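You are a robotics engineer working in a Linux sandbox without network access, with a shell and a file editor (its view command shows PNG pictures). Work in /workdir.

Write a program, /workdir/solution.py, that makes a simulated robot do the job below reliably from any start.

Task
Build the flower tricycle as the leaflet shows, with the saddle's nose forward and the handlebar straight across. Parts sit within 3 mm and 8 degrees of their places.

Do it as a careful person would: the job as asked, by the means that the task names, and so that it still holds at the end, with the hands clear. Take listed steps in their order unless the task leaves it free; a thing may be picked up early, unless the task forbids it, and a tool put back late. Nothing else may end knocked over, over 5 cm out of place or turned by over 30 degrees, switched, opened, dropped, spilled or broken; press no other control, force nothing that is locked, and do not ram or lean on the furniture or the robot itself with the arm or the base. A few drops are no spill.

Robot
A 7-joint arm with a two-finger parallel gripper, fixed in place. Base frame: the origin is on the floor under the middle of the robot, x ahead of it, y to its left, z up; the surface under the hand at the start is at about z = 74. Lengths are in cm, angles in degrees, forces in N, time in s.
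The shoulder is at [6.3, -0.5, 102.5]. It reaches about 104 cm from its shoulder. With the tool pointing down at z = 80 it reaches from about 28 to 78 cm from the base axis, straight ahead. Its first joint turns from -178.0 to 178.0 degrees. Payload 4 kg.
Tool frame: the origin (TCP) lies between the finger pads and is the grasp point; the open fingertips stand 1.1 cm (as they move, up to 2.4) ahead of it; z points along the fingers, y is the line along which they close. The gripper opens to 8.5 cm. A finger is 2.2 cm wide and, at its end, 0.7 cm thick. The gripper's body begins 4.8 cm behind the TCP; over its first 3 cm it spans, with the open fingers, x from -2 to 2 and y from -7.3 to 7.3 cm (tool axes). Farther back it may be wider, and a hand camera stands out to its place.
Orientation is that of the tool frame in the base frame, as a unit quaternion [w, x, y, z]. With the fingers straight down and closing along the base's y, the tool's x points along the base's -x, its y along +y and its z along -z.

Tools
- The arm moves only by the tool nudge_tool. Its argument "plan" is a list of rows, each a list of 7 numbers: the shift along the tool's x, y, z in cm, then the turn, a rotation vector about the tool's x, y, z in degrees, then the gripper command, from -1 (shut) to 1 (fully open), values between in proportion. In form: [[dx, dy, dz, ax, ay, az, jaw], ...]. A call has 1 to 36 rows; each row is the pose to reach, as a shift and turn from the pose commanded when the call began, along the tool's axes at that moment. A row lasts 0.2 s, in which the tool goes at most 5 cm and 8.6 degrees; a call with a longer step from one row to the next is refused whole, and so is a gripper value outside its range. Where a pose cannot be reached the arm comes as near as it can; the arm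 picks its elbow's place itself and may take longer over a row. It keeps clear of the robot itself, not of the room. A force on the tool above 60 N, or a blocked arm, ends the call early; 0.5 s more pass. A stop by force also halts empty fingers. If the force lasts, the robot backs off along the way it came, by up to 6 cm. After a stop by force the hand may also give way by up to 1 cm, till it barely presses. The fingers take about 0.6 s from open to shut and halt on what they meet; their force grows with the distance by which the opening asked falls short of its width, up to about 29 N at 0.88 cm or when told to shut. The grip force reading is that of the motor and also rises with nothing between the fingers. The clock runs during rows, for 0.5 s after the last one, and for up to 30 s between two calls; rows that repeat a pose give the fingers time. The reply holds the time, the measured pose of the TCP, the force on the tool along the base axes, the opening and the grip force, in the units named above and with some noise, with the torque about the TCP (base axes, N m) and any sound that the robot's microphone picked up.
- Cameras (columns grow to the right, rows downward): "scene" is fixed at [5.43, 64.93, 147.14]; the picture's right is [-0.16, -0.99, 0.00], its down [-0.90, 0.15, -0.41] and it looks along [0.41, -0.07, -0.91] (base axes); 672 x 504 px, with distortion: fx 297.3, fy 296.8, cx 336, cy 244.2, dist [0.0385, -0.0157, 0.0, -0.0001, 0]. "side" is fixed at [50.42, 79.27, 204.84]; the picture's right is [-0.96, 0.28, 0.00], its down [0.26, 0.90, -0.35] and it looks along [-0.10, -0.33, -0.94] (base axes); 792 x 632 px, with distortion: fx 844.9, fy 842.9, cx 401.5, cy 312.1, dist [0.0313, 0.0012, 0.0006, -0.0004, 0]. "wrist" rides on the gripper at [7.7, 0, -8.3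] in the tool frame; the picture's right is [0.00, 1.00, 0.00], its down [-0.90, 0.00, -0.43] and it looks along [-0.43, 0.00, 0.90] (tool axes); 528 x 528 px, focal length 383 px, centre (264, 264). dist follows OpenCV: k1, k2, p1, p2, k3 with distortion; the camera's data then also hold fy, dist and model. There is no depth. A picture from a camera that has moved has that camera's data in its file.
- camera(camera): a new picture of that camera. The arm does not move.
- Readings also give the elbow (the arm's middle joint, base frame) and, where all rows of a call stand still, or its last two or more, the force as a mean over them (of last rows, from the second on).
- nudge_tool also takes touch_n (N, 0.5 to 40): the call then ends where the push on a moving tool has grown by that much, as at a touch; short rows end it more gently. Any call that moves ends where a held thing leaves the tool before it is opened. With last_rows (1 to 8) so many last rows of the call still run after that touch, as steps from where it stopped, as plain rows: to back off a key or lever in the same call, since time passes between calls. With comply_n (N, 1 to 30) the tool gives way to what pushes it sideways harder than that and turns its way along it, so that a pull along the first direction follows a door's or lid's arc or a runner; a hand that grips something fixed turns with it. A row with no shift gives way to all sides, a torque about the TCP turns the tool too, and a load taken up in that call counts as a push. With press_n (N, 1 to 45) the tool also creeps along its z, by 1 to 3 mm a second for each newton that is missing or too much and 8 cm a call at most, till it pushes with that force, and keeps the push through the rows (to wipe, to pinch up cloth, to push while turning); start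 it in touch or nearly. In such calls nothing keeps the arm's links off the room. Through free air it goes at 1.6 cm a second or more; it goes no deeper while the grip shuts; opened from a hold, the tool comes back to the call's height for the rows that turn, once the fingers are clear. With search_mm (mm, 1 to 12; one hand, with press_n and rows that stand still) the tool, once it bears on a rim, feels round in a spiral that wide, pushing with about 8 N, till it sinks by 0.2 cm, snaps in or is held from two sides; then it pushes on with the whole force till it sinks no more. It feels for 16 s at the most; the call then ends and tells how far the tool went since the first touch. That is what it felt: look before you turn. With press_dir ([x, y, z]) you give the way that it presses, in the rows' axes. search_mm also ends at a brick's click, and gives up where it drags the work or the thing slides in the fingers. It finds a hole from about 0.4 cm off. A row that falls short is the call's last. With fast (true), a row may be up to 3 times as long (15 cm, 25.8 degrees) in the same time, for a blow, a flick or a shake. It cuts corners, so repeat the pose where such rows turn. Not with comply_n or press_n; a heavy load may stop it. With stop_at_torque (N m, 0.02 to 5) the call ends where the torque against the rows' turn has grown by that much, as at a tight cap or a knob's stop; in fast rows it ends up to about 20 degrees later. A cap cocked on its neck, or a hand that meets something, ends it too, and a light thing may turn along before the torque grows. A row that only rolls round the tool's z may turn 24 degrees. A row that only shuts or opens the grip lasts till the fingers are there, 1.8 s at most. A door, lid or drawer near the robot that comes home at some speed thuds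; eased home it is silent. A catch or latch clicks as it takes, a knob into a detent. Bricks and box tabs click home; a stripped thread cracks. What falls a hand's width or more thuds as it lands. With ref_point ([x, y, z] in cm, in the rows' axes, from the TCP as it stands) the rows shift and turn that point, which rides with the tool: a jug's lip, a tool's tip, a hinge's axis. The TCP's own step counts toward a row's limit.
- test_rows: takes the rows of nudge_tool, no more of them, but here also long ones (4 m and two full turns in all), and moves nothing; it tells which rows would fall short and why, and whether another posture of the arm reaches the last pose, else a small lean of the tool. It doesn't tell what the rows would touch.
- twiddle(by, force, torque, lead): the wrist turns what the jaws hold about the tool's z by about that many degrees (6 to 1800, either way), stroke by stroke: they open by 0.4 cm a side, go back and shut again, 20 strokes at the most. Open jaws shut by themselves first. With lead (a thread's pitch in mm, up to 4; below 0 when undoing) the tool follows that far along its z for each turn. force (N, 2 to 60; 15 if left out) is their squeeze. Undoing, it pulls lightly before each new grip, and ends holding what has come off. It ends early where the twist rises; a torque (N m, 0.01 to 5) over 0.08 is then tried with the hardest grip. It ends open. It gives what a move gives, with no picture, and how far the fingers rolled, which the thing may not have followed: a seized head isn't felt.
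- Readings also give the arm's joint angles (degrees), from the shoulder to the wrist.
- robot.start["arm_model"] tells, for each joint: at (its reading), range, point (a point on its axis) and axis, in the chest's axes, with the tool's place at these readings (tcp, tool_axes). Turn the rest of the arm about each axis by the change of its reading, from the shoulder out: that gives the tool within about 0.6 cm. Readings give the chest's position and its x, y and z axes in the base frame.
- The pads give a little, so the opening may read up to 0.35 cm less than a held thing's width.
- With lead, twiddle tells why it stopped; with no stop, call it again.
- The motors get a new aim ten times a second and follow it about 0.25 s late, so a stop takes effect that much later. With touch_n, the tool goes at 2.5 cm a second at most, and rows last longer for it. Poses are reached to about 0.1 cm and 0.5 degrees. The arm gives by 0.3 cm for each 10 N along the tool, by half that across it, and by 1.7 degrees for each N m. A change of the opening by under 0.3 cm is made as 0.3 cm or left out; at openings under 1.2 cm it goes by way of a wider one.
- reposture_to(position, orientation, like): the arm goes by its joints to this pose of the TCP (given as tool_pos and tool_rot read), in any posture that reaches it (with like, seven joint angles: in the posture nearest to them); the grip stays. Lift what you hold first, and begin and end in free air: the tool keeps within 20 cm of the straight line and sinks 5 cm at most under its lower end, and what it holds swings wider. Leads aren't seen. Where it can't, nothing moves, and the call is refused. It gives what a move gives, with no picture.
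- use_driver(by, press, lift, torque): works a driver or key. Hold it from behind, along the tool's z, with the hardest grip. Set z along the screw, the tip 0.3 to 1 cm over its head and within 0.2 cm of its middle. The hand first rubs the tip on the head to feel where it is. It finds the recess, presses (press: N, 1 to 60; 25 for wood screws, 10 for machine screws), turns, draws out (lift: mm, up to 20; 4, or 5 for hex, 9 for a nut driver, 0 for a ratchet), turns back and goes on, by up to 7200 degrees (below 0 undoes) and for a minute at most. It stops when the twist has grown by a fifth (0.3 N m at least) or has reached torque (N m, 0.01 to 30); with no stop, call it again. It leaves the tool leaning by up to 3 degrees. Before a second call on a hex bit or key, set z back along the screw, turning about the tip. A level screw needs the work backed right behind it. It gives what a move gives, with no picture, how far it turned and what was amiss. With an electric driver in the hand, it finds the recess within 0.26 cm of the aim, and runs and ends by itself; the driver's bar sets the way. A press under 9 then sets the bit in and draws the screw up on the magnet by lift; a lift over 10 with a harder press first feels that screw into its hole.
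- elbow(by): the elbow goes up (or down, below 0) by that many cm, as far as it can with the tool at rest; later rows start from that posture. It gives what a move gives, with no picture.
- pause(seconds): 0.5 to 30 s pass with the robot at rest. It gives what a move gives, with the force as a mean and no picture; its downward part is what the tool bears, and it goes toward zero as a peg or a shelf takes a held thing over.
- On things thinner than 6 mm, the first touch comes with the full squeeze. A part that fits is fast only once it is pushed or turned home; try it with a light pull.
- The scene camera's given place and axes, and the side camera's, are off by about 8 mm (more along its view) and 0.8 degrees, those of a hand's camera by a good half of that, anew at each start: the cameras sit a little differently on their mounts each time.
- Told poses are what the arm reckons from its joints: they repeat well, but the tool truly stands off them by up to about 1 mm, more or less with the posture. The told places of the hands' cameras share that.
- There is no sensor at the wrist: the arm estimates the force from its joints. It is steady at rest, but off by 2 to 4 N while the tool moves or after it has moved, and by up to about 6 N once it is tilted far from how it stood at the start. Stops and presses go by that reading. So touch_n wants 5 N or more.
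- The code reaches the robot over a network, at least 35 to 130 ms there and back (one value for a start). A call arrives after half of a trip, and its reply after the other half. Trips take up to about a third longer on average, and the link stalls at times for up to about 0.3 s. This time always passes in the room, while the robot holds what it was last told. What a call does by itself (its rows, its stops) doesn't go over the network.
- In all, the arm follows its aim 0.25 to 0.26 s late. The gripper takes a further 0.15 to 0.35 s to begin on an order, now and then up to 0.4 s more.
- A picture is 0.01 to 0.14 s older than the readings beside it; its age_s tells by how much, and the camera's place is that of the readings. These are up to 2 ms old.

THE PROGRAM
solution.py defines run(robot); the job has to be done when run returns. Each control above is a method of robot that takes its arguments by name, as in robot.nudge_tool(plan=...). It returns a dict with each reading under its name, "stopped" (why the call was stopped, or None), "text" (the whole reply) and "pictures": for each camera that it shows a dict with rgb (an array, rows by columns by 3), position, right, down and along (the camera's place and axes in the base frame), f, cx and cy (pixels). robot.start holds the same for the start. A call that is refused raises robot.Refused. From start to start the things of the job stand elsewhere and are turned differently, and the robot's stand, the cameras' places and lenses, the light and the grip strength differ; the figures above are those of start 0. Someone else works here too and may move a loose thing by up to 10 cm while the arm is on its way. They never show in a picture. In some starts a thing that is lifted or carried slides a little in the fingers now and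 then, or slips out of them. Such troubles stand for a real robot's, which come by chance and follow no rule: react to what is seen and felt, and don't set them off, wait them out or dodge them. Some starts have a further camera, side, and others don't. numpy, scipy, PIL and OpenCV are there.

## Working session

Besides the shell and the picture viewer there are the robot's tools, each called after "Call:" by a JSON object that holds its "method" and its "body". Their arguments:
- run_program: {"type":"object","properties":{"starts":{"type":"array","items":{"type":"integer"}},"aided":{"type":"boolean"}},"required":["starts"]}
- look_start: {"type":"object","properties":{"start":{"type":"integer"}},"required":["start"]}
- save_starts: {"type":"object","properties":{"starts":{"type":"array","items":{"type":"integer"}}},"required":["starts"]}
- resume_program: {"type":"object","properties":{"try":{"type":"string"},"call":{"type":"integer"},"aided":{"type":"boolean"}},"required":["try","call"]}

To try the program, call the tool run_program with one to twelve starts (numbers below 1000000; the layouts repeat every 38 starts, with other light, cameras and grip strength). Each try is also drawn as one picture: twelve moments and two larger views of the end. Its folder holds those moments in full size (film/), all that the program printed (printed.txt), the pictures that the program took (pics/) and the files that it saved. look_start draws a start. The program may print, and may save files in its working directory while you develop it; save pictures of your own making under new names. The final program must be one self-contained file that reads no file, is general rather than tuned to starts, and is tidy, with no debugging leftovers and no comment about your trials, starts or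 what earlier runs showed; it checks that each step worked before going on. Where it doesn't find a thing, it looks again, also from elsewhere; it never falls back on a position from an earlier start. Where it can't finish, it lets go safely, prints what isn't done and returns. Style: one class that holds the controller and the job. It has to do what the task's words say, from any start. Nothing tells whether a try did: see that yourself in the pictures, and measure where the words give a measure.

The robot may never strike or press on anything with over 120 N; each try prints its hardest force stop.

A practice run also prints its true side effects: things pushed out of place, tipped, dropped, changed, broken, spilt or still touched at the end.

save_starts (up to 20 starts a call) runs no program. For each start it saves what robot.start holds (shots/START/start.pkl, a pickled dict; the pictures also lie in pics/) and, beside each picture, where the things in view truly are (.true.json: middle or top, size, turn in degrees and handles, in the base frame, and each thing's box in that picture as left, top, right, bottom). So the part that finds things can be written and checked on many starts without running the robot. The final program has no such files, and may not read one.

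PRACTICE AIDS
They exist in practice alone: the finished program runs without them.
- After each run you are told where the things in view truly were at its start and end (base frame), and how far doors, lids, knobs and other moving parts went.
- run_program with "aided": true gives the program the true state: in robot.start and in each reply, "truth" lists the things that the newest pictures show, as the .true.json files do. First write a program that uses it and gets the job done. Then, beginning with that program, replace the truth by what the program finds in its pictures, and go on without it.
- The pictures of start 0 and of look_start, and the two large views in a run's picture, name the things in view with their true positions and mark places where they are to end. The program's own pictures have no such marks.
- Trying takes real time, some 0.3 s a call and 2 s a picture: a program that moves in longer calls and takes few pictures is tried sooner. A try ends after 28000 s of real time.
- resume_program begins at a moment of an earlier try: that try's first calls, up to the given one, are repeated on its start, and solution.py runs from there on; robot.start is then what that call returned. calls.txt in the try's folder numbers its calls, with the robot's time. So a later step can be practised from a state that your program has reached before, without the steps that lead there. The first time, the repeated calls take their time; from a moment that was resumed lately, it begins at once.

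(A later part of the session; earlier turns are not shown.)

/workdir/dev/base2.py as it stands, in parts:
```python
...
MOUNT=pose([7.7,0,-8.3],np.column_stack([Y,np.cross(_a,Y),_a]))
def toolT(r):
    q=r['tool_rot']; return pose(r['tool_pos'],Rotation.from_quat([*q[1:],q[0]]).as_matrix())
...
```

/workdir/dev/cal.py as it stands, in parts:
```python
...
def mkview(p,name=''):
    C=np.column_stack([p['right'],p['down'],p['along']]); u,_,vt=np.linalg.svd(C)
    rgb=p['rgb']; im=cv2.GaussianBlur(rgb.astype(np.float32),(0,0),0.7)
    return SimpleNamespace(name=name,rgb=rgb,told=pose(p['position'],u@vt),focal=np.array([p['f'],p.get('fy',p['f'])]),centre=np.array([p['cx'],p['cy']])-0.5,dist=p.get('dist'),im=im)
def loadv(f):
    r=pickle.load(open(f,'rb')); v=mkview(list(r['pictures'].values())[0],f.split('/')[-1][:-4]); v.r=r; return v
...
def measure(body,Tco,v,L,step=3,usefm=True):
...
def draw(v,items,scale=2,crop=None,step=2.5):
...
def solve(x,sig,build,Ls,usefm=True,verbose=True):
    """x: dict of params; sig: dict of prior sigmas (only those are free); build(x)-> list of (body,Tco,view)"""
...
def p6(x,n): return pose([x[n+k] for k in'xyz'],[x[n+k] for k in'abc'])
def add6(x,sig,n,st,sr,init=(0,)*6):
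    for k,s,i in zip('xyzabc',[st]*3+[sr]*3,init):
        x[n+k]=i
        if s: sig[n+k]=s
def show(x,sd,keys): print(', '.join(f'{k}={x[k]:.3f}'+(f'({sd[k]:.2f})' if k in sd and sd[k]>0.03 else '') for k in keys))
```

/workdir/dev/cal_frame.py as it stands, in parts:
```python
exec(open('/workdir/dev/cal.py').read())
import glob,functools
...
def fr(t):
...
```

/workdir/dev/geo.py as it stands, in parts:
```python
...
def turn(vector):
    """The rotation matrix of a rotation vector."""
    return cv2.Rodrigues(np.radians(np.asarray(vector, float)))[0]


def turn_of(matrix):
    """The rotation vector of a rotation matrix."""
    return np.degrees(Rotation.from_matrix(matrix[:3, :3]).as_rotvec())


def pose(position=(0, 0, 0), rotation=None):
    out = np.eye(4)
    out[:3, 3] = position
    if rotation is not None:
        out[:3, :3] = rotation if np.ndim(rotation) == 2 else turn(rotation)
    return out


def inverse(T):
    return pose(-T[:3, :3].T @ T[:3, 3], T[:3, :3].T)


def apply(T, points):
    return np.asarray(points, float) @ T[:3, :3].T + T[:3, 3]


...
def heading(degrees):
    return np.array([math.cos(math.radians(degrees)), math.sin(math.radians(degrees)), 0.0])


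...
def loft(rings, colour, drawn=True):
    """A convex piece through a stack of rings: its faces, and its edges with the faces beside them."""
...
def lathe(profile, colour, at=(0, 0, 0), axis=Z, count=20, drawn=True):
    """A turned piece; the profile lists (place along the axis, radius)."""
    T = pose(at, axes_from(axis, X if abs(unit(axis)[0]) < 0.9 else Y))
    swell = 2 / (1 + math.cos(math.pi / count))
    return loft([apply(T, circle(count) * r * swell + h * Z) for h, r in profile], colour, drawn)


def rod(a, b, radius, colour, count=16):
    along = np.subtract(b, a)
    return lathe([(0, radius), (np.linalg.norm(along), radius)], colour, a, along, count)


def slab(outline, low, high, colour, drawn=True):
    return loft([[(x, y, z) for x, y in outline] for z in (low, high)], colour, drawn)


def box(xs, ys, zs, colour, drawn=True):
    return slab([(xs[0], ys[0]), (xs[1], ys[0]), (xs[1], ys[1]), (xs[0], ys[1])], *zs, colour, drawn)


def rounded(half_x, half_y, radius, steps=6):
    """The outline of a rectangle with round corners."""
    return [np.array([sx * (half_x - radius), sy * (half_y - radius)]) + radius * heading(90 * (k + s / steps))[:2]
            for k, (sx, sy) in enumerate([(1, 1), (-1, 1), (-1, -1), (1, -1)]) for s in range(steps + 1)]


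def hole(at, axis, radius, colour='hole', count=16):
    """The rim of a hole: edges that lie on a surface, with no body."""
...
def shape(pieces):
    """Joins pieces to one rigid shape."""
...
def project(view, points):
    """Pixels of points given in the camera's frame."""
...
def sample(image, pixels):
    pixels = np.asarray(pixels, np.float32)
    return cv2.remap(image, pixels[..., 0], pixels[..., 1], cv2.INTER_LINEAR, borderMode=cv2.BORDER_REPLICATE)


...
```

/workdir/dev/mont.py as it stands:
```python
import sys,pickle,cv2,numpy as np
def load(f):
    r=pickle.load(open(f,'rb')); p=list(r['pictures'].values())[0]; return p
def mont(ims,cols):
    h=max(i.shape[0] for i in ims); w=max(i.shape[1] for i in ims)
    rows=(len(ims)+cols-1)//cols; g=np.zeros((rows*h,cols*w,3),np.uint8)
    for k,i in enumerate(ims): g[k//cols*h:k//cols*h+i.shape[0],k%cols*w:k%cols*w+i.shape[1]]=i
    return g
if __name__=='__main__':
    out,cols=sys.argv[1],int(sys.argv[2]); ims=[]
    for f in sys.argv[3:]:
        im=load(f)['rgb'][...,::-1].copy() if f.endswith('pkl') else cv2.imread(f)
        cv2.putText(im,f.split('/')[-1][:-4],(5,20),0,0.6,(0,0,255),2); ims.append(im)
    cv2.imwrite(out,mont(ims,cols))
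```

View /workdir/pics/a.png

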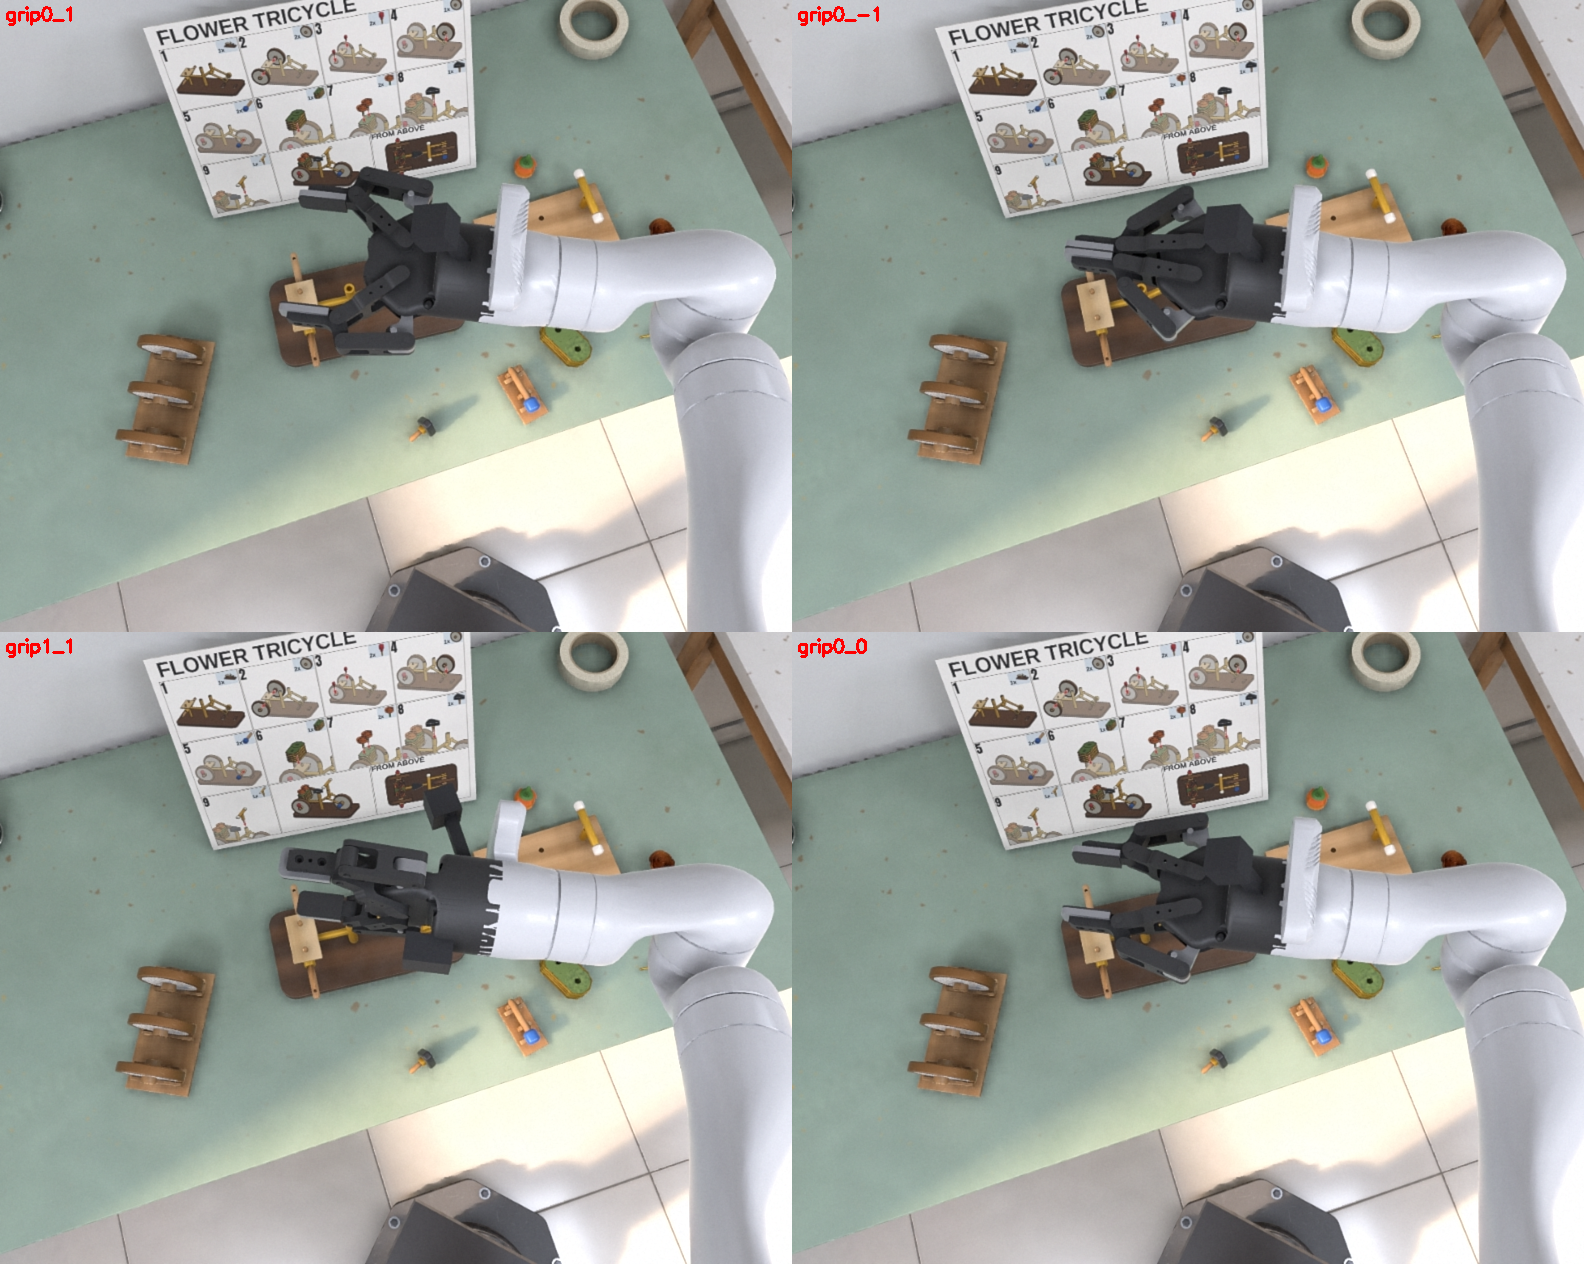

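```bash
cd /workdir; cat > /tmp/t.py <<'E'
exec(open('dev/cal.py').read()); exec(open('dev/base2.py').read())
out=[]
for n,plane in (('grip0_1',0),('grip0_0',0),('grip0_-1',0),('grip1_1',1)):
    v=loadv(f'data/e2/{n}.pkl'); T=toolT(v.r['last']); S=24
    zz,aa=np.meshgrid(4-np.arange(28*S)/S,11-np.arange(20*S)/S)
    P=np.stack([aa*plane+(1-plane)*1.0,aa*(1-plane),zz],-1)
    im=sample(v.rgb,project(v,apply(inverse(v.told)@T,P)))[...,::-1]; im=(255*(im/255)**0.6).astype(np.uint8).copy()
    for z in range(4,-24,-2): cv2.line(im,((4-z)*S,0),((4-z)*S,999),(0,0,255) if z==0 else(0,220,220),1); cv2.putText(im,str(z),((4-z)*S+2,14),0,0.45,(255,0,0),1)
    for a in range(10,-9,-2): cv2.line(im,(0,(11-a)*S),(999,(11-a)*S),(0,0,255) if a==0 else(0,220,220),1); cv2.putText(im,str(a),(2,(11-a)*S-2),0,0.45,(255,0,0),1)
    out.append(im); print(apply(inverse(T),v.told[:3,3]))
cv2.imwrite('pics/a.png',mont(out,2))
import json
ims=[]
for f,c in [('e8/sad0',1),('e8/sad1',1),('e8/sad3',1),('e8/sad4',1),('e8/sad5',1),('e2/sad1',1),('e2/sad2',1),('e2/pin0',1),('e2/pin3',1),('e2/ros1',1),('e2/ros2',1),('e2/rosd1',1),('e2/axl0',1.5),('e2/axl1',1.5),('e9/bar1',1.7),('e8/hol1',1.7)]:
    v=loadv(f'data/{f}.pkl'); h=int(80*c); im=cv2.resize(v.rgb[264-h:264+h,264-h:264+h,::-1],(360,360),interpolation=cv2.INTER_CUBIC); cv2.putText(im,f,(5,20),0,0.6,(0,0,255),2); ims.append(im)
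cv2.imwrite('pics/b.png',mont(ims,4))
E
python3 /tmp/t.py
```

```text
[ 52.636 -18.49   -9.847]
[ 52.729 -18.529  -9.489]
[ 52.729 -18.529  -9.489]
[-18.34  -52.75   -9.525]
```

View /workdir/pics/a.png

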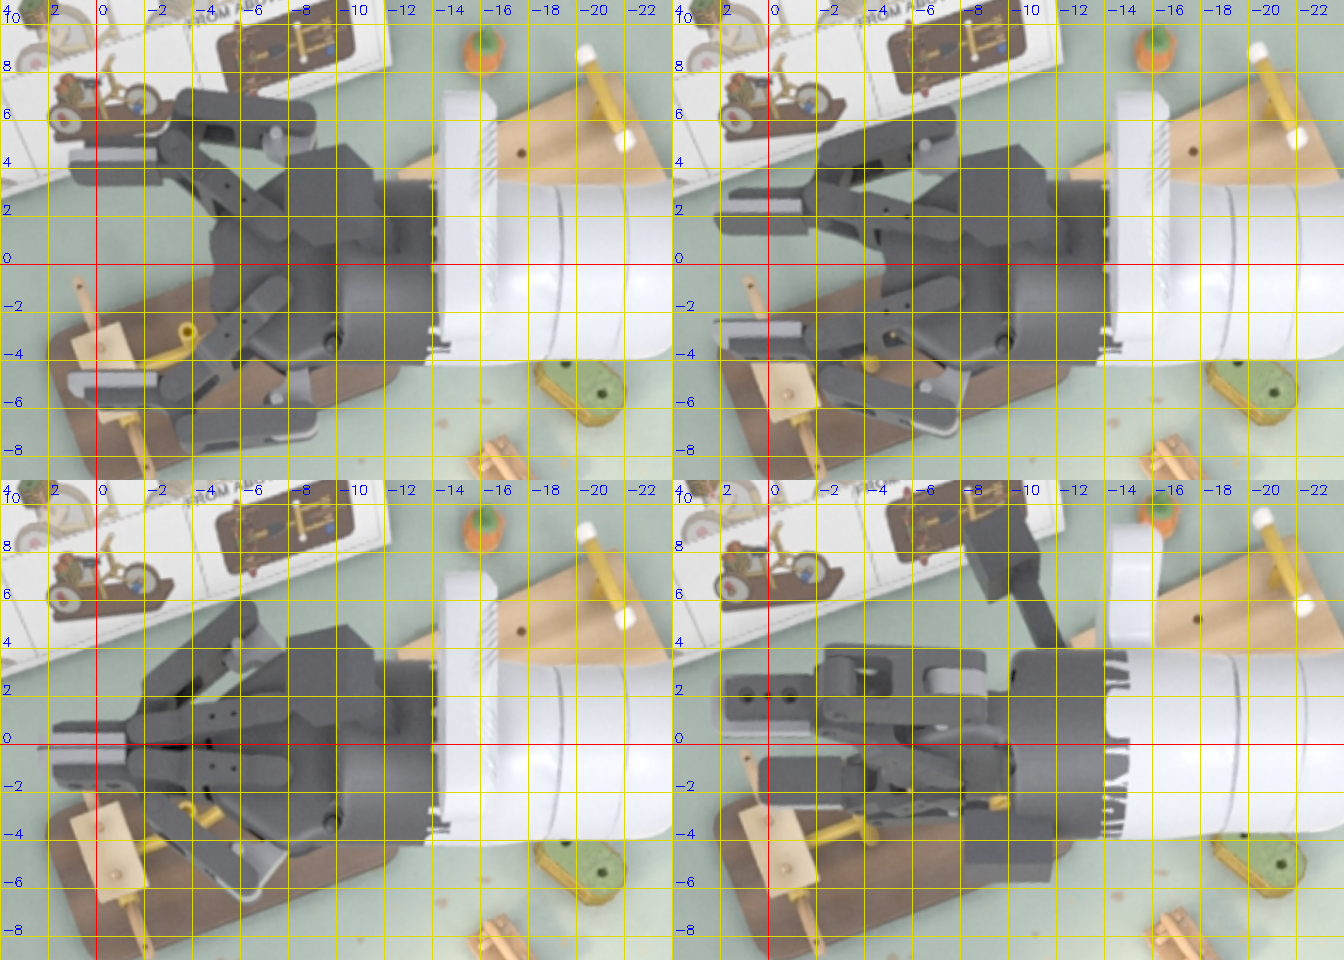

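View /workdir/pics/b.png

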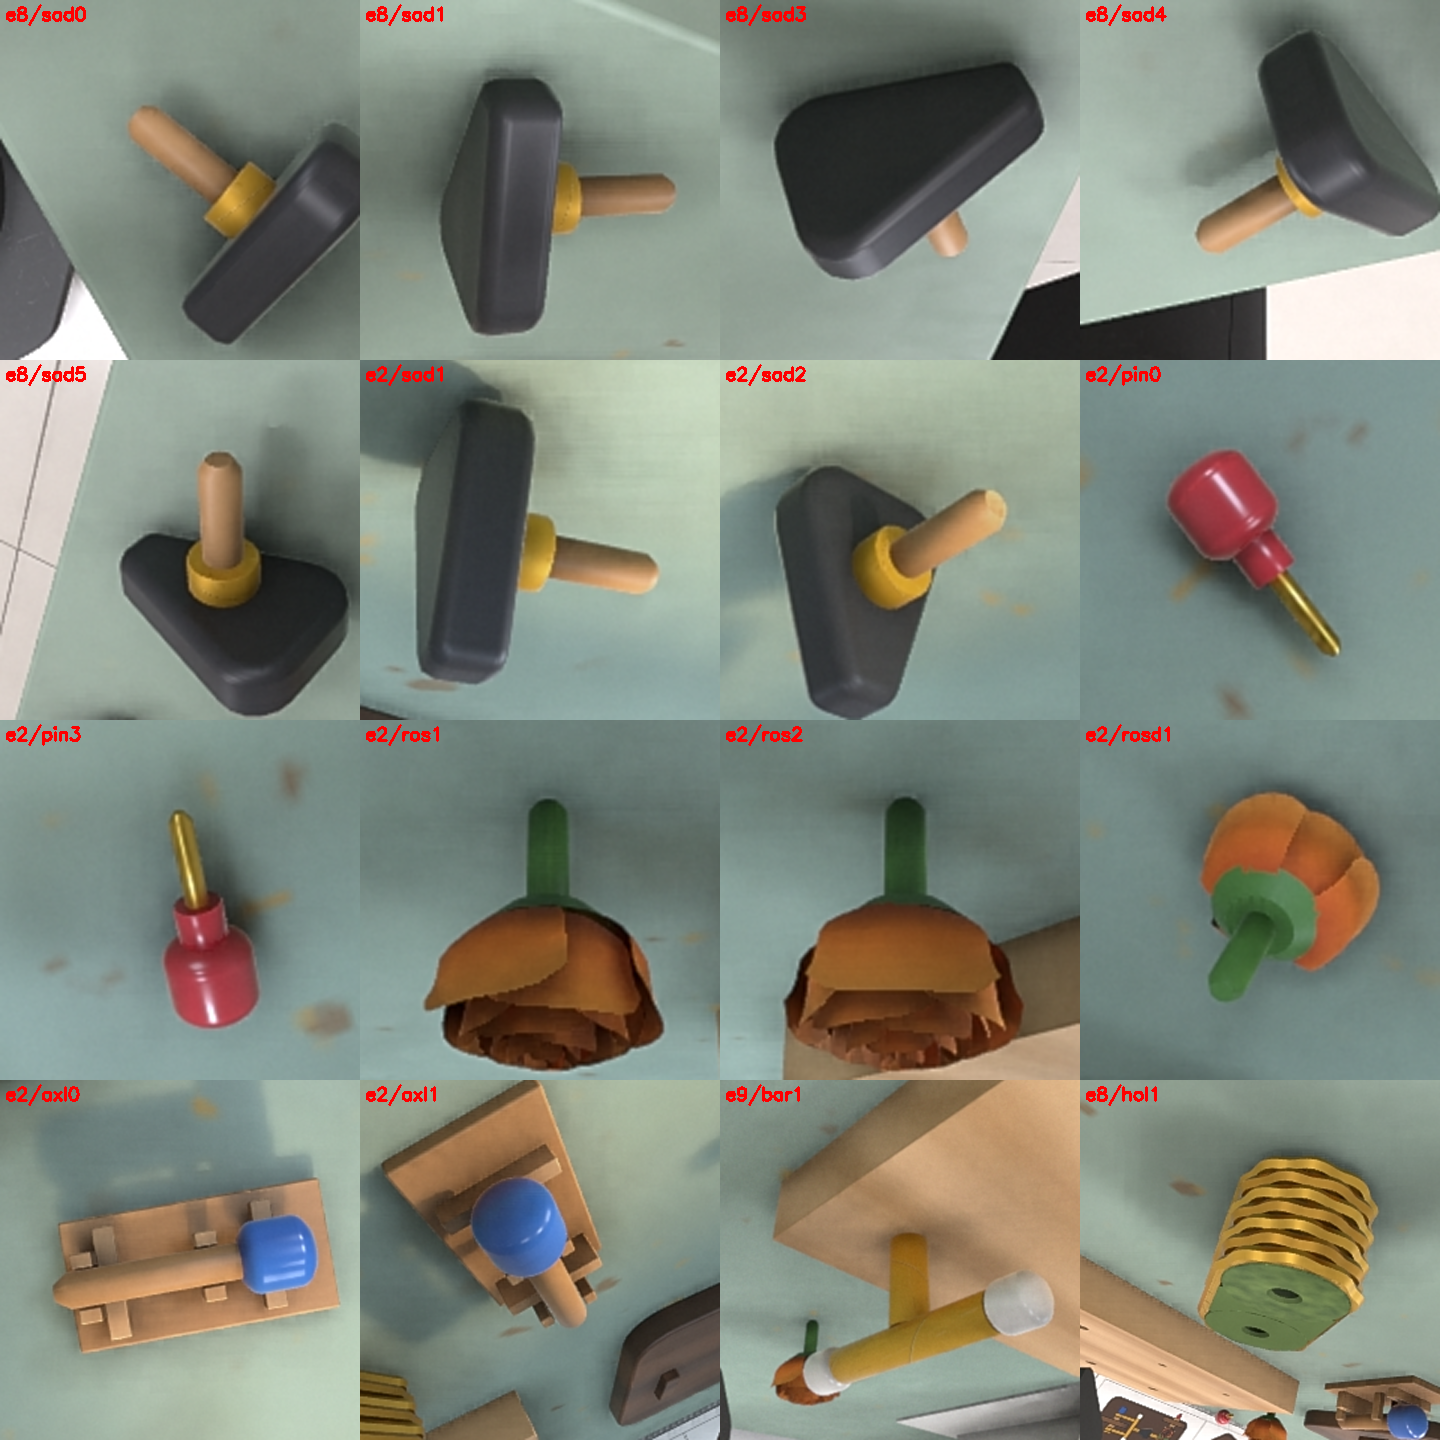

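```bash
cd /workdir; cat > dev/cal_parts.py <<'E'
exec(open('/workdir/dev/cal_frame.py').read().split("if __name__")[0])
FX=pickle.load(open('/workdir/data/frame_x.pkl','rb'))
for k in 'bh az pz0 pz1 gz sz sz0 hz hz0 hz00 tz0 tz1 tz2 cz ez kz'.split(): FX[k]+=0.09
FRAME=fr(tuple(FX[k] for k in G))
def truth(v,name,near=None):
    c=[t for t in v.r['truth'] if name in t['name']]
    if near is None:
        d=v.told[:3,2]; key=lambda t:np.linalg.norm(np.cross(np.array(t['centre'])-v.told[:3,3],d))
    else: key=lambda t:np.linalg.norm(np.array(t['centre'][:2])-near)
    return min(c,key=key)
def calib(e,pat='f*'):
    V=[loadv(f) for f in sorted(glob.glob(f'/workdir/data/{e}/{pat}.pkl'))]; t=truth(V[-1],'frame')
    x={};sig={}; add6(x,sig,'D',0.4,0.5); x.update(Fx=t['centre'][0],Fy=t['centre'][1],Fz=74.0,Fw=t['yaw']); sig.update(Fx=0.1,Fy=0.1,Fz=0.07,Fw=1)
    for i in range(len(V)): add6(x,sig,f'v{i}',0.02,0.01)
    def build(x):
        F=pose([x['Fx'],x['Fy'],x['Fz']],[0,0,x['Fw']]); D=p6(x,'D')
        return [(FRAME,inverse(v.told@D@p6(x,f'v{i}'))@F,v) for i,v in enumerate(V)]
    x,sd=solve(x,sig,build,[14,12,10,8,6,4,3,2],verbose=False); print(e,t['centre'],end=' '); show(x,sd,[k for k in x if k[0] in 'DF'])
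    return p6(x,'D')
def saddle_outline(g,inset=0):
    pts=[]; th=math.degrees(math.atan2((g.wy-g.wr)-(g.ny-g.nr),(g.nx-g.nr)-(g.tx+g.wr)))
    for (cx,cy,r,a0,a1) in [(g.nx-g.nr,g.ny-g.nr,g.nr,0,90-th),(g.tx+g.wr,g.wy-g.wr,g.wr,90-th,180),(g.tx+g.wr,-g.wy+g.wr,g.wr,180,270+th),(g.nx-g.nr,-g.ny+g.nr,g.nr,270+th,360)]:
        pts+=[np.array([cx,cy])+(r-inset)*heading(a)[:2] for a in np.linspace(a0,a1,5)]
    return pts
M=dict(
pin=(dict(L=1.6,r=0.16,rt=0.06,nr=0.4,nh=0.8,R=0.8,H=2.4,b=0.35,c=0.3),lambda g:[lathe([(-g.L,g.rt),(-g.L+0.25,g.r),(0,g.r)],'brass'),lathe([(0,g.nr),(g.nh,g.nr)],'red'),
   lathe([(g.nh,g.R-g.b),(g.nh+0.3*g.b,g.R-0.3*g.b),(g.nh+g.b,g.R),(g.H-g.c,g.R),(g.H-0.3*g.c,g.R-0.3*g.c),(g.H,g.R-g.c)],'red')]),
rose=(dict(L=2.0,r=0.3,rt=0.16,c0=0.5,c1=0.95,h1=0.35,r1=1.25,h2=0.9,r2=1.55,h3=1.8,r3=1.7,r4=1.0),lambda g:[lathe([(-g.L,g.rt),(-g.L+0.25,g.r),(0,g.r)],'stem'),lathe([(0,g.c0),(g.h1,g.c1)],'stem'),
   lathe([(g.h1,g.r1-0.25),(0.5*(g.h1+g.h2)-0.08,g.r1),(g.h2,g.r2),(g.h3,g.r3),(2.4,g.r4)],'rose')]),
saddle=(dict(L=2.0,r=0.31,rt=0.18,cr=0.55,ch=0.6,H=1.8,tx=-1.7,nx=2.5,wy=1.55,ny=0.55,wr=0.7,nr=0.35,b=0.15),lambda g:[lathe([(-g.L,g.rt),(-g.L+0.25,g.r),(0,g.r)],'wood'),lathe([(0,g.cr),(g.ch,g.cr)],'gold'),
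   loft([[(*p,z) for p in saddle_outline(g,i)] for z,i in[(g.ch,g.b),(g.ch+g.b,0),(g.H-g.b,0),(g.H,g.b)]],'black')]),
bar=(dict(sr=0.55,H=3.4,br=0.6,cr=0.7,c0=3.2,c1=4.4,b=0.2),lambda g:[rod((0,0,0),(0,0,g.H),g.sr,'gold'),rod((0,-g.c0,g.H),(0,g.c0,g.H),g.br,'gold')]+[lathe([(g.c0,g.cr-0.1),(g.c0+0.1,g.cr),(g.c1-g.b,g.cr),(g.c1,g.cr-g.b)],'white',(0,0,g.H),s*Y) for s in(-1,1)]),
axle=(dict(L=5.3,r=0.5,rt=0.25,t=0.4,R=1.0,H=1.8,b=0.25,c=0.35),lambda g:[lathe([(-g.L,g.rt),(-g.L+g.t,g.r),(0,g.r)],'wood'),lathe([(0,g.R-g.b),(0.3*g.b,g.R-0.3*g.b),(g.b,g.R),(g.H-g.c,g.R),(g.H-0.3*g.c,g.R-0.3*g.c),(g.H,g.R-g.c)],'blue')]),
holder=(dict(hx=2.0,hy=3.8,r=1.8,H=3.4,y=1.95,hr=0.36),lambda g:[slab(rounded(g.hx,g.hy,g.r),0,g.H,'gold')]+[hole((0,s*g.y,g.H),Z,g.hr) for s in(-1,1)]),
wheel=(dict(R=4.5,w=0.7,b=0.1,ri=3.7,hr=0.95,hw=1.6,br=0.65),lambda g:[lathe([(-g.w,g.R-g.b),(-g.w+g.b,g.R),(g.w-g.b,g.R),(g.w,g.R-g.b)],'brown',count=48),lathe([(-g.hw,g.hr),(g.hw,g.hr)],'wood')]+[h for s in(-1,1) for h in(hole(s*g.w*Z,s*Z,g.ri,count=48),hole(s*g.hw*Z,s*Z,g.br))]),
)
def support(body,T,V,D):
    s=0
    for v in V:
        m=measure(body,inverse(v.told@D)@T,v,2)
        if m is not None: s+=(m.w*np.exp(-m.off**2)).sum()
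    return s
def fitpart(kind,sets,free=0.25):
    """sets: (views, D, centre, list of rotations)"""
    G0,mk=M[kind]; mkb=functools.lru_cache(100)(lambda t:shape(mk(SimpleNamespace(**dict(zip(G0,t)))))); b0=mkb(tuple(G0.values()))
    x=dict(G0); sig={}; T0=[]
    for i,(V,D,c,Rs) in enumerate(sets):
        cands=[]
        for R in Rs:
            T=pose(np.array(c)-R@b0.middle,R)
            def bd(y): return [(b0,inverse(v.told@D)@T@p6(y,'p'),v) for v in V]
            y={};sg={};add6(y,sg,'p',0.15,5)
            y,_=solve(y,sg,bd,[10,7,4],verbose=False); T=T@p6(y,'p'); cands.append((support(b0,T,V,D),T))
        T0.append(max(cands,key=lambda c:c[0])[1]); add6(x,sig,f'p{i}',0.2,3)
        for j in range(len(V)): add6(x,sig,f'v{i}_{j}',0.025,0)
    def build(x):
        b=mkb(tuple(x[k] for k in G0))
        return [(b,inverse(v.told@D@p6(x,f'v{i}_{j}'))@T0[i]@p6(x,f'p{i}'),v) for i,(V,D,c,Rs) in enumerate(sets) for j,v in enumerate(V)]
    sig.update({k:free for k in G0})
    x,sd=solve(x,sig,build,[7,6,5,4,3,3,2,2],verbose=False); print(kind,end=': '); show(x,sd,G0)
    for i in range(len(sets)):
        T=T0[i]@p6(x,f'p{i}'); b=mkb(tuple(x[k] for k in G0)); print('   origin',T[:3,3],'up in part',T[2,:3],'lowest',apply(T,b.corners)[:,2].min().round(2),'truth',sets[i][2])
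    return build(x)
def S(e,pat,name,base,sym=False):
    V=[loadv(f) for f in sorted(glob.glob(f'/workdir/data/{e}/{pat}.pkl'))]; t=truth(V[0],name)
    return (V,DD[e],t['centre'],[turn([0,0,w])@B for B in base for w in ([0] if sym else range(0,360,15))])
if __name__=='__main__':
    DD={'e1':p6(FX,'D'),'e2':calib('e2'),'e8':calib('e8'),'e9':calib('e9','f[1-4]')}; pickle.dump(DD,open('/workdir/data/DD.pkl','wb'))
    I=np.eye(3); Lx=turn([0,90,0]); out=[]
    def add(it,idx,crop): out.extend(draw(it[k][2],[it[k][:2]],360/crop,crop,step=crop/90) for k in idx)
    add(fitpart('pin',[S('e2','pin*','linchpin',[Lx])]),[0,1],150)
    add(fitpart('rose',[S('e2','ros[0-9]','rose',[I],True),S('e2','rosd*','rose',[turn([180,0,0])],True),S('e8','ros*','rose',[I],True),S('e1','p6*','rose',[I],True)]),[1,4],180)
    add(fitpart('saddle',[S('e8','sad*','saddle',[turn([s*90,0,0])@turn([0,0,-s*18]) for s in(1,-1)]),S('e2','sad*','saddle',[turn([0,-90,0])])]),[0,2,4,6],180)
    add(fitpart('axle',[S('e2','axl*','blue',[Lx]),S('e1','p1*','blue',[Lx])]),[0,2],240)
    M['bar']=(M['bar'][0],(lambda f:lambda g:f(g)+[rod((0,0,-2),(0,0,0),0.3,'wood').__class__(**{**vars(rod((0,0,-2),(0,0,0),0.3,'wood')),'edges':np.zeros((0,4,3)),'crease':np.zeros(0,bool)})])(M['bar'][1]))
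    add(fitpart('bar',[S('e9','bar*','handlebar',[I]),S('e1','p3*','handlebar',[I])]),[1,5],300)
    add(fitpart('holder',[S('e8','hol*','holder',[I]),S('e1','p2*','holder',[I])]),[0,2],300)
    add(fitpart('wheel',[S('e2','whl*','coiled',[Lx])]),[0,1],300)
    cv2.imwrite('/workdir/pics/a.png',mont(out,4))
E
time python3 dev/cal_parts.py
```

```text
e2 [46.4, 44.8, 80.5] Dx=-0.052(0.03), Dy=-0.274(0.03), Dz=0.307(0.04), Da=0.154(0.05), Db=-0.357(0.07), Dc=-0.202(0.06), Fx=46.370, Fy=45.080, Fz=74.018(0.04), Fw=-49.667(0.08)
e8 [34.1, 33.5, 80.5] Dx=-0.584(0.05), Dy=-0.110(0.04), Dz=0.324(0.03), Da=0.351(0.04), Db=-0.132(0.09), Dc=0.129(0.10), Fx=34.236, Fy=33.609, Fz=74.024(0.04), Fw=-45.795(0.13)
e9 [33.0, 43.5, 80.5] Dx=-0.298(0.04), Dy=-0.209(0.05), Dz=0.202(0.04), Da=0.303(0.05), Db=0.113(0.11), Dc=-0.104(0.08), Fx=32.833, Fy=43.560, Fz=73.953(0.06), Fw=-58.046(0.13)
pin: L=1.599(0.25), r=0.005, rt=0.001(0.04), nr=0.407, nh=0.718(0.04), R=0.783, H=2.280(0.05), b=0.416(0.09), c=0.306(0.12)
   origin [61.221  5.507 74.942] up in part [-0.998  0.005 -0.061] lowest 74.04 truth [61.4, 5.0, 74.8]
rose: L=1.991(0.05), r=0.335, rt=0.180(0.04), c0=0.610(0.06), c1=1.121, h1=0.405(0.04), r1=1.301(0.03), h2=0.948(0.06), r2=1.576, h3=1.989(0.04), r3=1.785, r4=0.842(0.11)
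   origin [75.99  10.615 76.046] up in part [-0.007  0.006  1.   ] lowest 74.05 truth [76.0, 10.4, 76.2]
   origin [77.981 33.357 76.578] up in part [ 0.013  0.016 -1.   ] lowest 74.16 truth [78.0, 33.1, 76.2]
   origin [51.282 24.669 76.066] up in part [0.    0.001 1.   ] lowest 74.07 truth [51.2, 24.6, 76.2]
   origin [ 34.313 -31.184  75.928] up in part [-0.007 -0.027  1.   ] lowest 73.93 truth [34.2, -31.4, 76.2]
saddle: L=2.001, r=0.346, rt=0.229, cr=0.609, ch=0.648, H=1.754, tx=-1.959, nx=2.169, wy=1.524, ny=0.547(0.04), wr=0.844(0.04), nr=0.267(0.11), b=0.133
   origin [34.546  9.844 75.261] up in part [-0.317 -0.948  0.004] lowest 74.13 truth [34.3, 9.6, 75.2]
   origin [33.043 29.496 76.011] up in part [ 1.    -0.011  0.   ] lowest 74.05 truth [33.0, 29.3, 76.1]
axle: L=5.160(0.05), r=0.506, rt=0.259(0.03), t=0.373(0.06), R=0.994, H=1.870(0.04), b=0.408(0.06), c=0.290(0.08)
   origin [44.138 17.844 76.11 ] up in part [-1.     0.014  0.003] lowest 75.11 truth [45.1, 18.9, 76.1]
   origin [ 30.452 -20.919  75.888] up in part [-1.    -0.001  0.014] lowest 74.89 truth [31.8, -20.2, 76.1]
bar: sr=0.594, H=3.369(0.04), br=0.580, cr=0.720, c0=3.156, c1=4.377, b=0.220(0.03)
   origin [64.368 18.956 76.497] up in part [-0.001 -0.001  1.   ] lowest 74.5 truth [64.6, 18.9, 77.5]
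   origin [ 54.11  -37.208  76.399] up in part [ 0.013 -0.001  1.   ] lowest 74.4 truth [54.0, -37.3, 77.5]
holder: hx=1.887, hy=3.794, r=1.834(0.04), H=3.379, y=1.958, hr=0.383
   origin [54.645 -2.786 74.085] up in part [0.016 0.004 1.   ] lowest 74.05 truth [54.5, -2.9, 75.7]
   origin [ 33.511 -38.84   73.922] up in part [-0.029  0.     1.   ] lowest 73.87 truth [33.3, -39.0, 75.7]
wheel: R=4.483, w=0.684, b=0.118, ri=3.760, hr=0.997, hw=1.581, br=0.567(0.03)
   origin [15.071 61.726 79.169] up in part [-1.    -0.02  -0.002] lowest 74.68 truth [15.2, 61.5, 79.1]
real	0m9.614s
user	0m12.623s
sys	0m0.244s
```

View /workdir/pics/a.png

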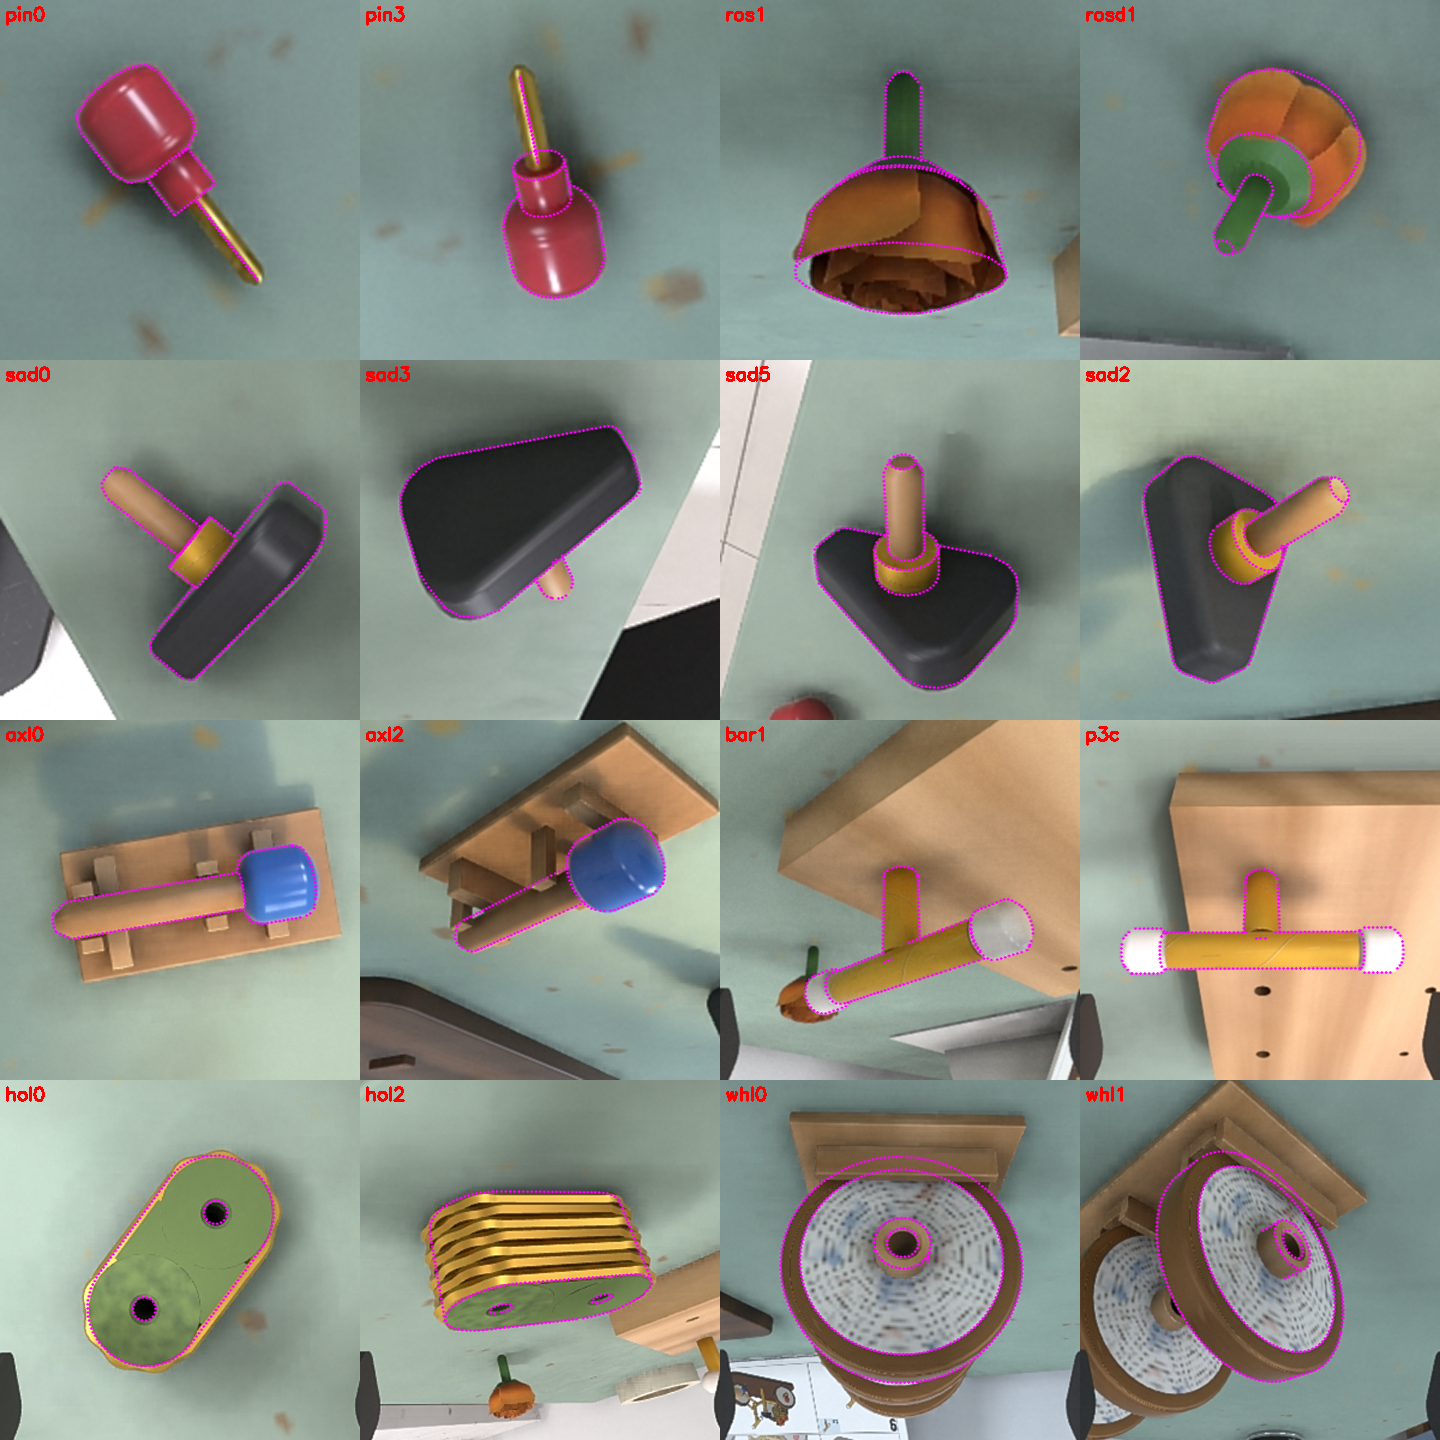

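```bash
cd /workdir; cat > dev/cal_fing.py <<'E'
exec(open('/workdir/dev/cal.py').read()); exec(open('/workdir/dev/base2.py').read())
import glob
DD=pickle.load(open('/workdir/data/DD.pkl','rb'))
def mount(s):
    st=pickle.load(open(f'/workdir/shots/{s}/start.pkl','rb')); return inverse(toolT(st))@mkview(st['pictures']['wrist']).told
def tip(w): return -3.3+math.sqrt(5.75**2-(w/2-0.55)**2)
G=dict(hx=1.1,t=0.75,L=3.75,dz=0,dy=0,c=0.3,cz=0.5)
def pads(g,w):
    z=tip(w)+g.dz
    def ring(y): return [(x,y,zz) for x,zz in[(-g.hx,z-g.L),(g.hx,z-g.L),(g.hx,z-g.cz),(g.hx-g.c,z),(-g.hx+g.c,z),(-g.hx,z-g.cz)]]
    return shape([loft([ring(s*(w/2+g.dy)),ring(s*(w/2+g.dy+g.t))],'pad') for s in(-1,1)])
if __name__=='__main__':
    V=[(loadv(f),'e9',9) for f in sorted(glob.glob('/workdir/data/e9/jaw*.pkl'))]
    g=SimpleNamespace(**G); out=[]
    for v,e,s in V:
        w=v.r['last']['width']; im=v.rgb; v.rgb=(255*(im/255)**0.6).astype(np.uint8)
        if v.name in('jaw1','jaw0','jaw-0.6','jaw-1'): out.append(draw(v,[(pads(g,w),inverse(mount(s)@DD[e]))],1.5,step=4)[360:])
    cv2.imwrite('/workdir/pics/a.png',mont(out,2))
E
python3 dev/cal_fing.py
```

```text
(no output)
```

View /workdir/pics/a.png

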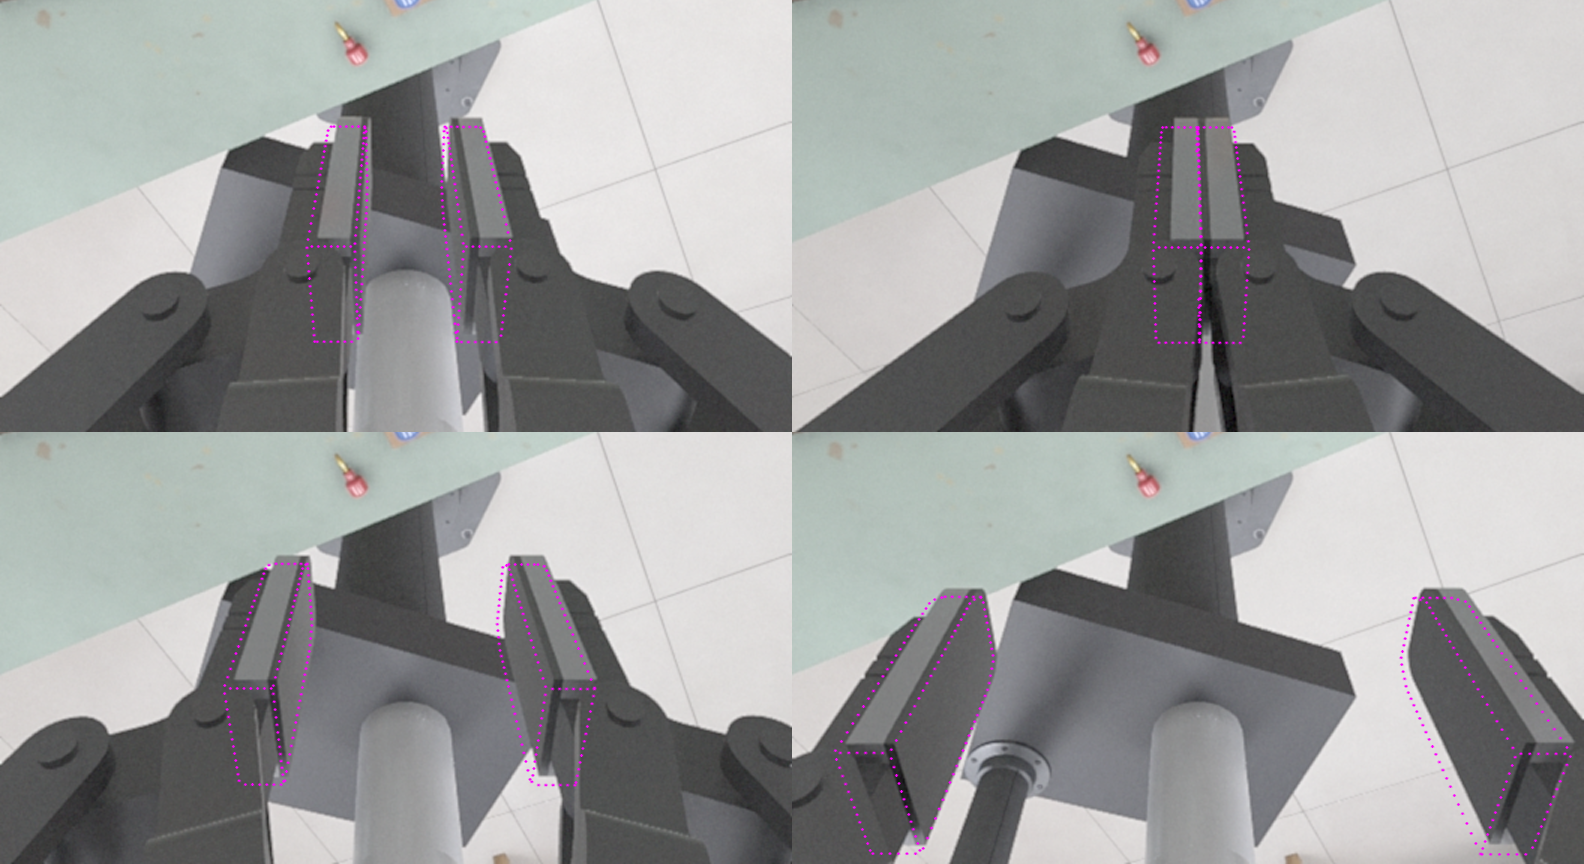

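```bash
cd /workdir; cat > dev/cal_fing2.py <<'E'
exec(open('/workdir/dev/cal_parts.py').read().split("if __name__")[0]); exec(open('/workdir/dev/base2.py').read())
DD=pickle.load(open('/workdir/data/DD.pkl','rb'))
def mount(s):
    st=pickle.load(open(f'/workdir/shots/{s}/start.pkl','rb')); return inverse(toolT(st))@mkview(st['pictures']['wrist']).told
def tip(w): return -3.3+math.sqrt(5.75**2-(w/2-0.55)**2)
H=dict(hx=1.1,y0=0.15,y1=0.75,z0=-3.7,z1=-0.2,ws=1.0,zs=0.0)
def strip(g,w):
    z=tip(w)+g.zs*(tip(w)-1.1); w=w*g.ws
    P=[box((-1,1),(-0.1,0.1),(-9,-8),'x',False)]
    for s in(-1,1):
        c=np.array([(g.hx,s*(w/2+y),z+zz) for y,zz in[(g.y0,g.z0),(g.y1,g.z0),(g.y1,g.z1),(g.y0,g.z1)]]); n=np.tile(X,(4,1))
        P.append(SimpleNamespace(edges=np.stack([c,np.roll(c,-1,0),n,n],1),planes=np.zeros((0,4)),quads=np.zeros((0,5,3)),colour='pad',crease=np.ones(4,bool)))
    return shape(P)
sets={'e1':(11,'[fg]*'),'e2':(2,'f*'),'e8':(8,'f*'),'e9':(9,'f[1-4]')}
x=dict(H); sig={k:0.3 for k in H}; sig['ws']=0.02; sig['zs']=0.05; VV={}; FV={}
for e,(s,pat) in sets.items():
    VV[e]=[loadv(f) for f in sorted(glob.glob(f'/workdir/data/{e}/{pat}.pkl'))]; t=truth(VV[e][-1],'frame')
    FV[e]=[loadv(f) for f in sorted(glob.glob(f'/workdir/data/{e}/jaw*.pkl'))] or VV[e][:3]
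    for v in FV[e]: v.fm=np.zeros((528,528),np.uint8) if e=='e9' else None
    FV[e]=[SimpleNamespace(**{**vars(v),'fm':np.zeros((528,528),np.uint8)}) for v in FV[e]]
    for v in VV[e]:
        if hasattr(v,'fm'): del v.fm
    add6(x,sig,e+'D',0.4,0.5,[*DD[e][:3,3],*turn_of(DD[e])]); x.update({e+'Fx':t['centre'][0],e+'Fy':t['centre'][1],e+'Fz':74.0,e+'Fw':t['yaw']}); sig.update({e+'Fx':0.1,e+'Fy':0.1,e+'Fz':0.05,e+'Fw':1})
    for i in range(len(VV[e])): add6(x,sig,f'{e}v{i}',0.025,0.01)
MT={e:mount(s) for e,(s,_) in sets.items()}
sb=functools.lru_cache(500)(lambda t,w:strip(SimpleNamespace(**dict(zip(H,t))),w))
def build(x):
    out=[]
    for e in sets:
        F=pose([x[e+'Fx'],x[e+'Fy'],x[e+'Fz']],[0,0,x[e+'Fw']]); D=p6(x,e+'D')
        out+=[(FRAME,inverse(v.told@D@p6(x,f'{e}v{i}'))@F,v) for i,v in enumerate(VV[e])]
        out+=[(sb(tuple(x[k] for k in H),v.r['last']['width'] if 'last' in v.r else 8.53),inverse(MT[e]@D),v) for v in FV[e]]
    return out
x,sd=solve(x,sig,build,[6,5,4,3,2,2])
show(x,sd,H)
for e in sets:
    show(x,sd,[k for k in x if k.startswith(e+'D') or k.startswith(e+'F')]); T=MT[e]@p6(x,e+'D'); print('  true mount',T[:3,3],turn_of(inverse(MOUNT)@T))
    print('  dev',np.array([[x[f'{e}v{i}{k}'] for k in 'xyz'] for i in range(len(VV[e]))]).std(0))
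pickle.dump({e:p6(x,e+'D') for e in sets},open('/workdir/data/DD2.pkl','wb'))
it=[i for i in build(x) if i[0] is not FRAME]
for b,T,v in it:
    m=measure(b,T,v,2); print(v.name,np.median(abs(m.off)).round(2),end='; ')
cv2.imwrite('/workdir/pics/a.png',mont([draw(v,[(b,T)],1.5,step=4)[440:700] for b,T,v in [it[k] for k in(0,3,6,10,12,15)]],2))
E
time python3 dev/cal_fing2.py
```

```text
Traceback (most recent call last):
  File "/workdir/dev/cal_fing2.py", line 1, in <module>
    exec(open('/workdir/dev/cal_parts.py').read().split("if __name__")[0]); exec(open('/workdir/dev/base2.py').read())
    ~~~~^^^^^^^^^^^^^^^^^^^^^^^^^^^^^^^^^^^^^^^^^^^^^^^^^^^^^^^^^^^^^^^^^^
  File "<string>", line 1
    exec(open('/workdir/dev/cal_frame.py').read().split("
                                                        ^
SyntaxError: unterminated string literal (detected at line 1)

real	0m0.027s
user	0m0.019s
sys	0m0.007s
```

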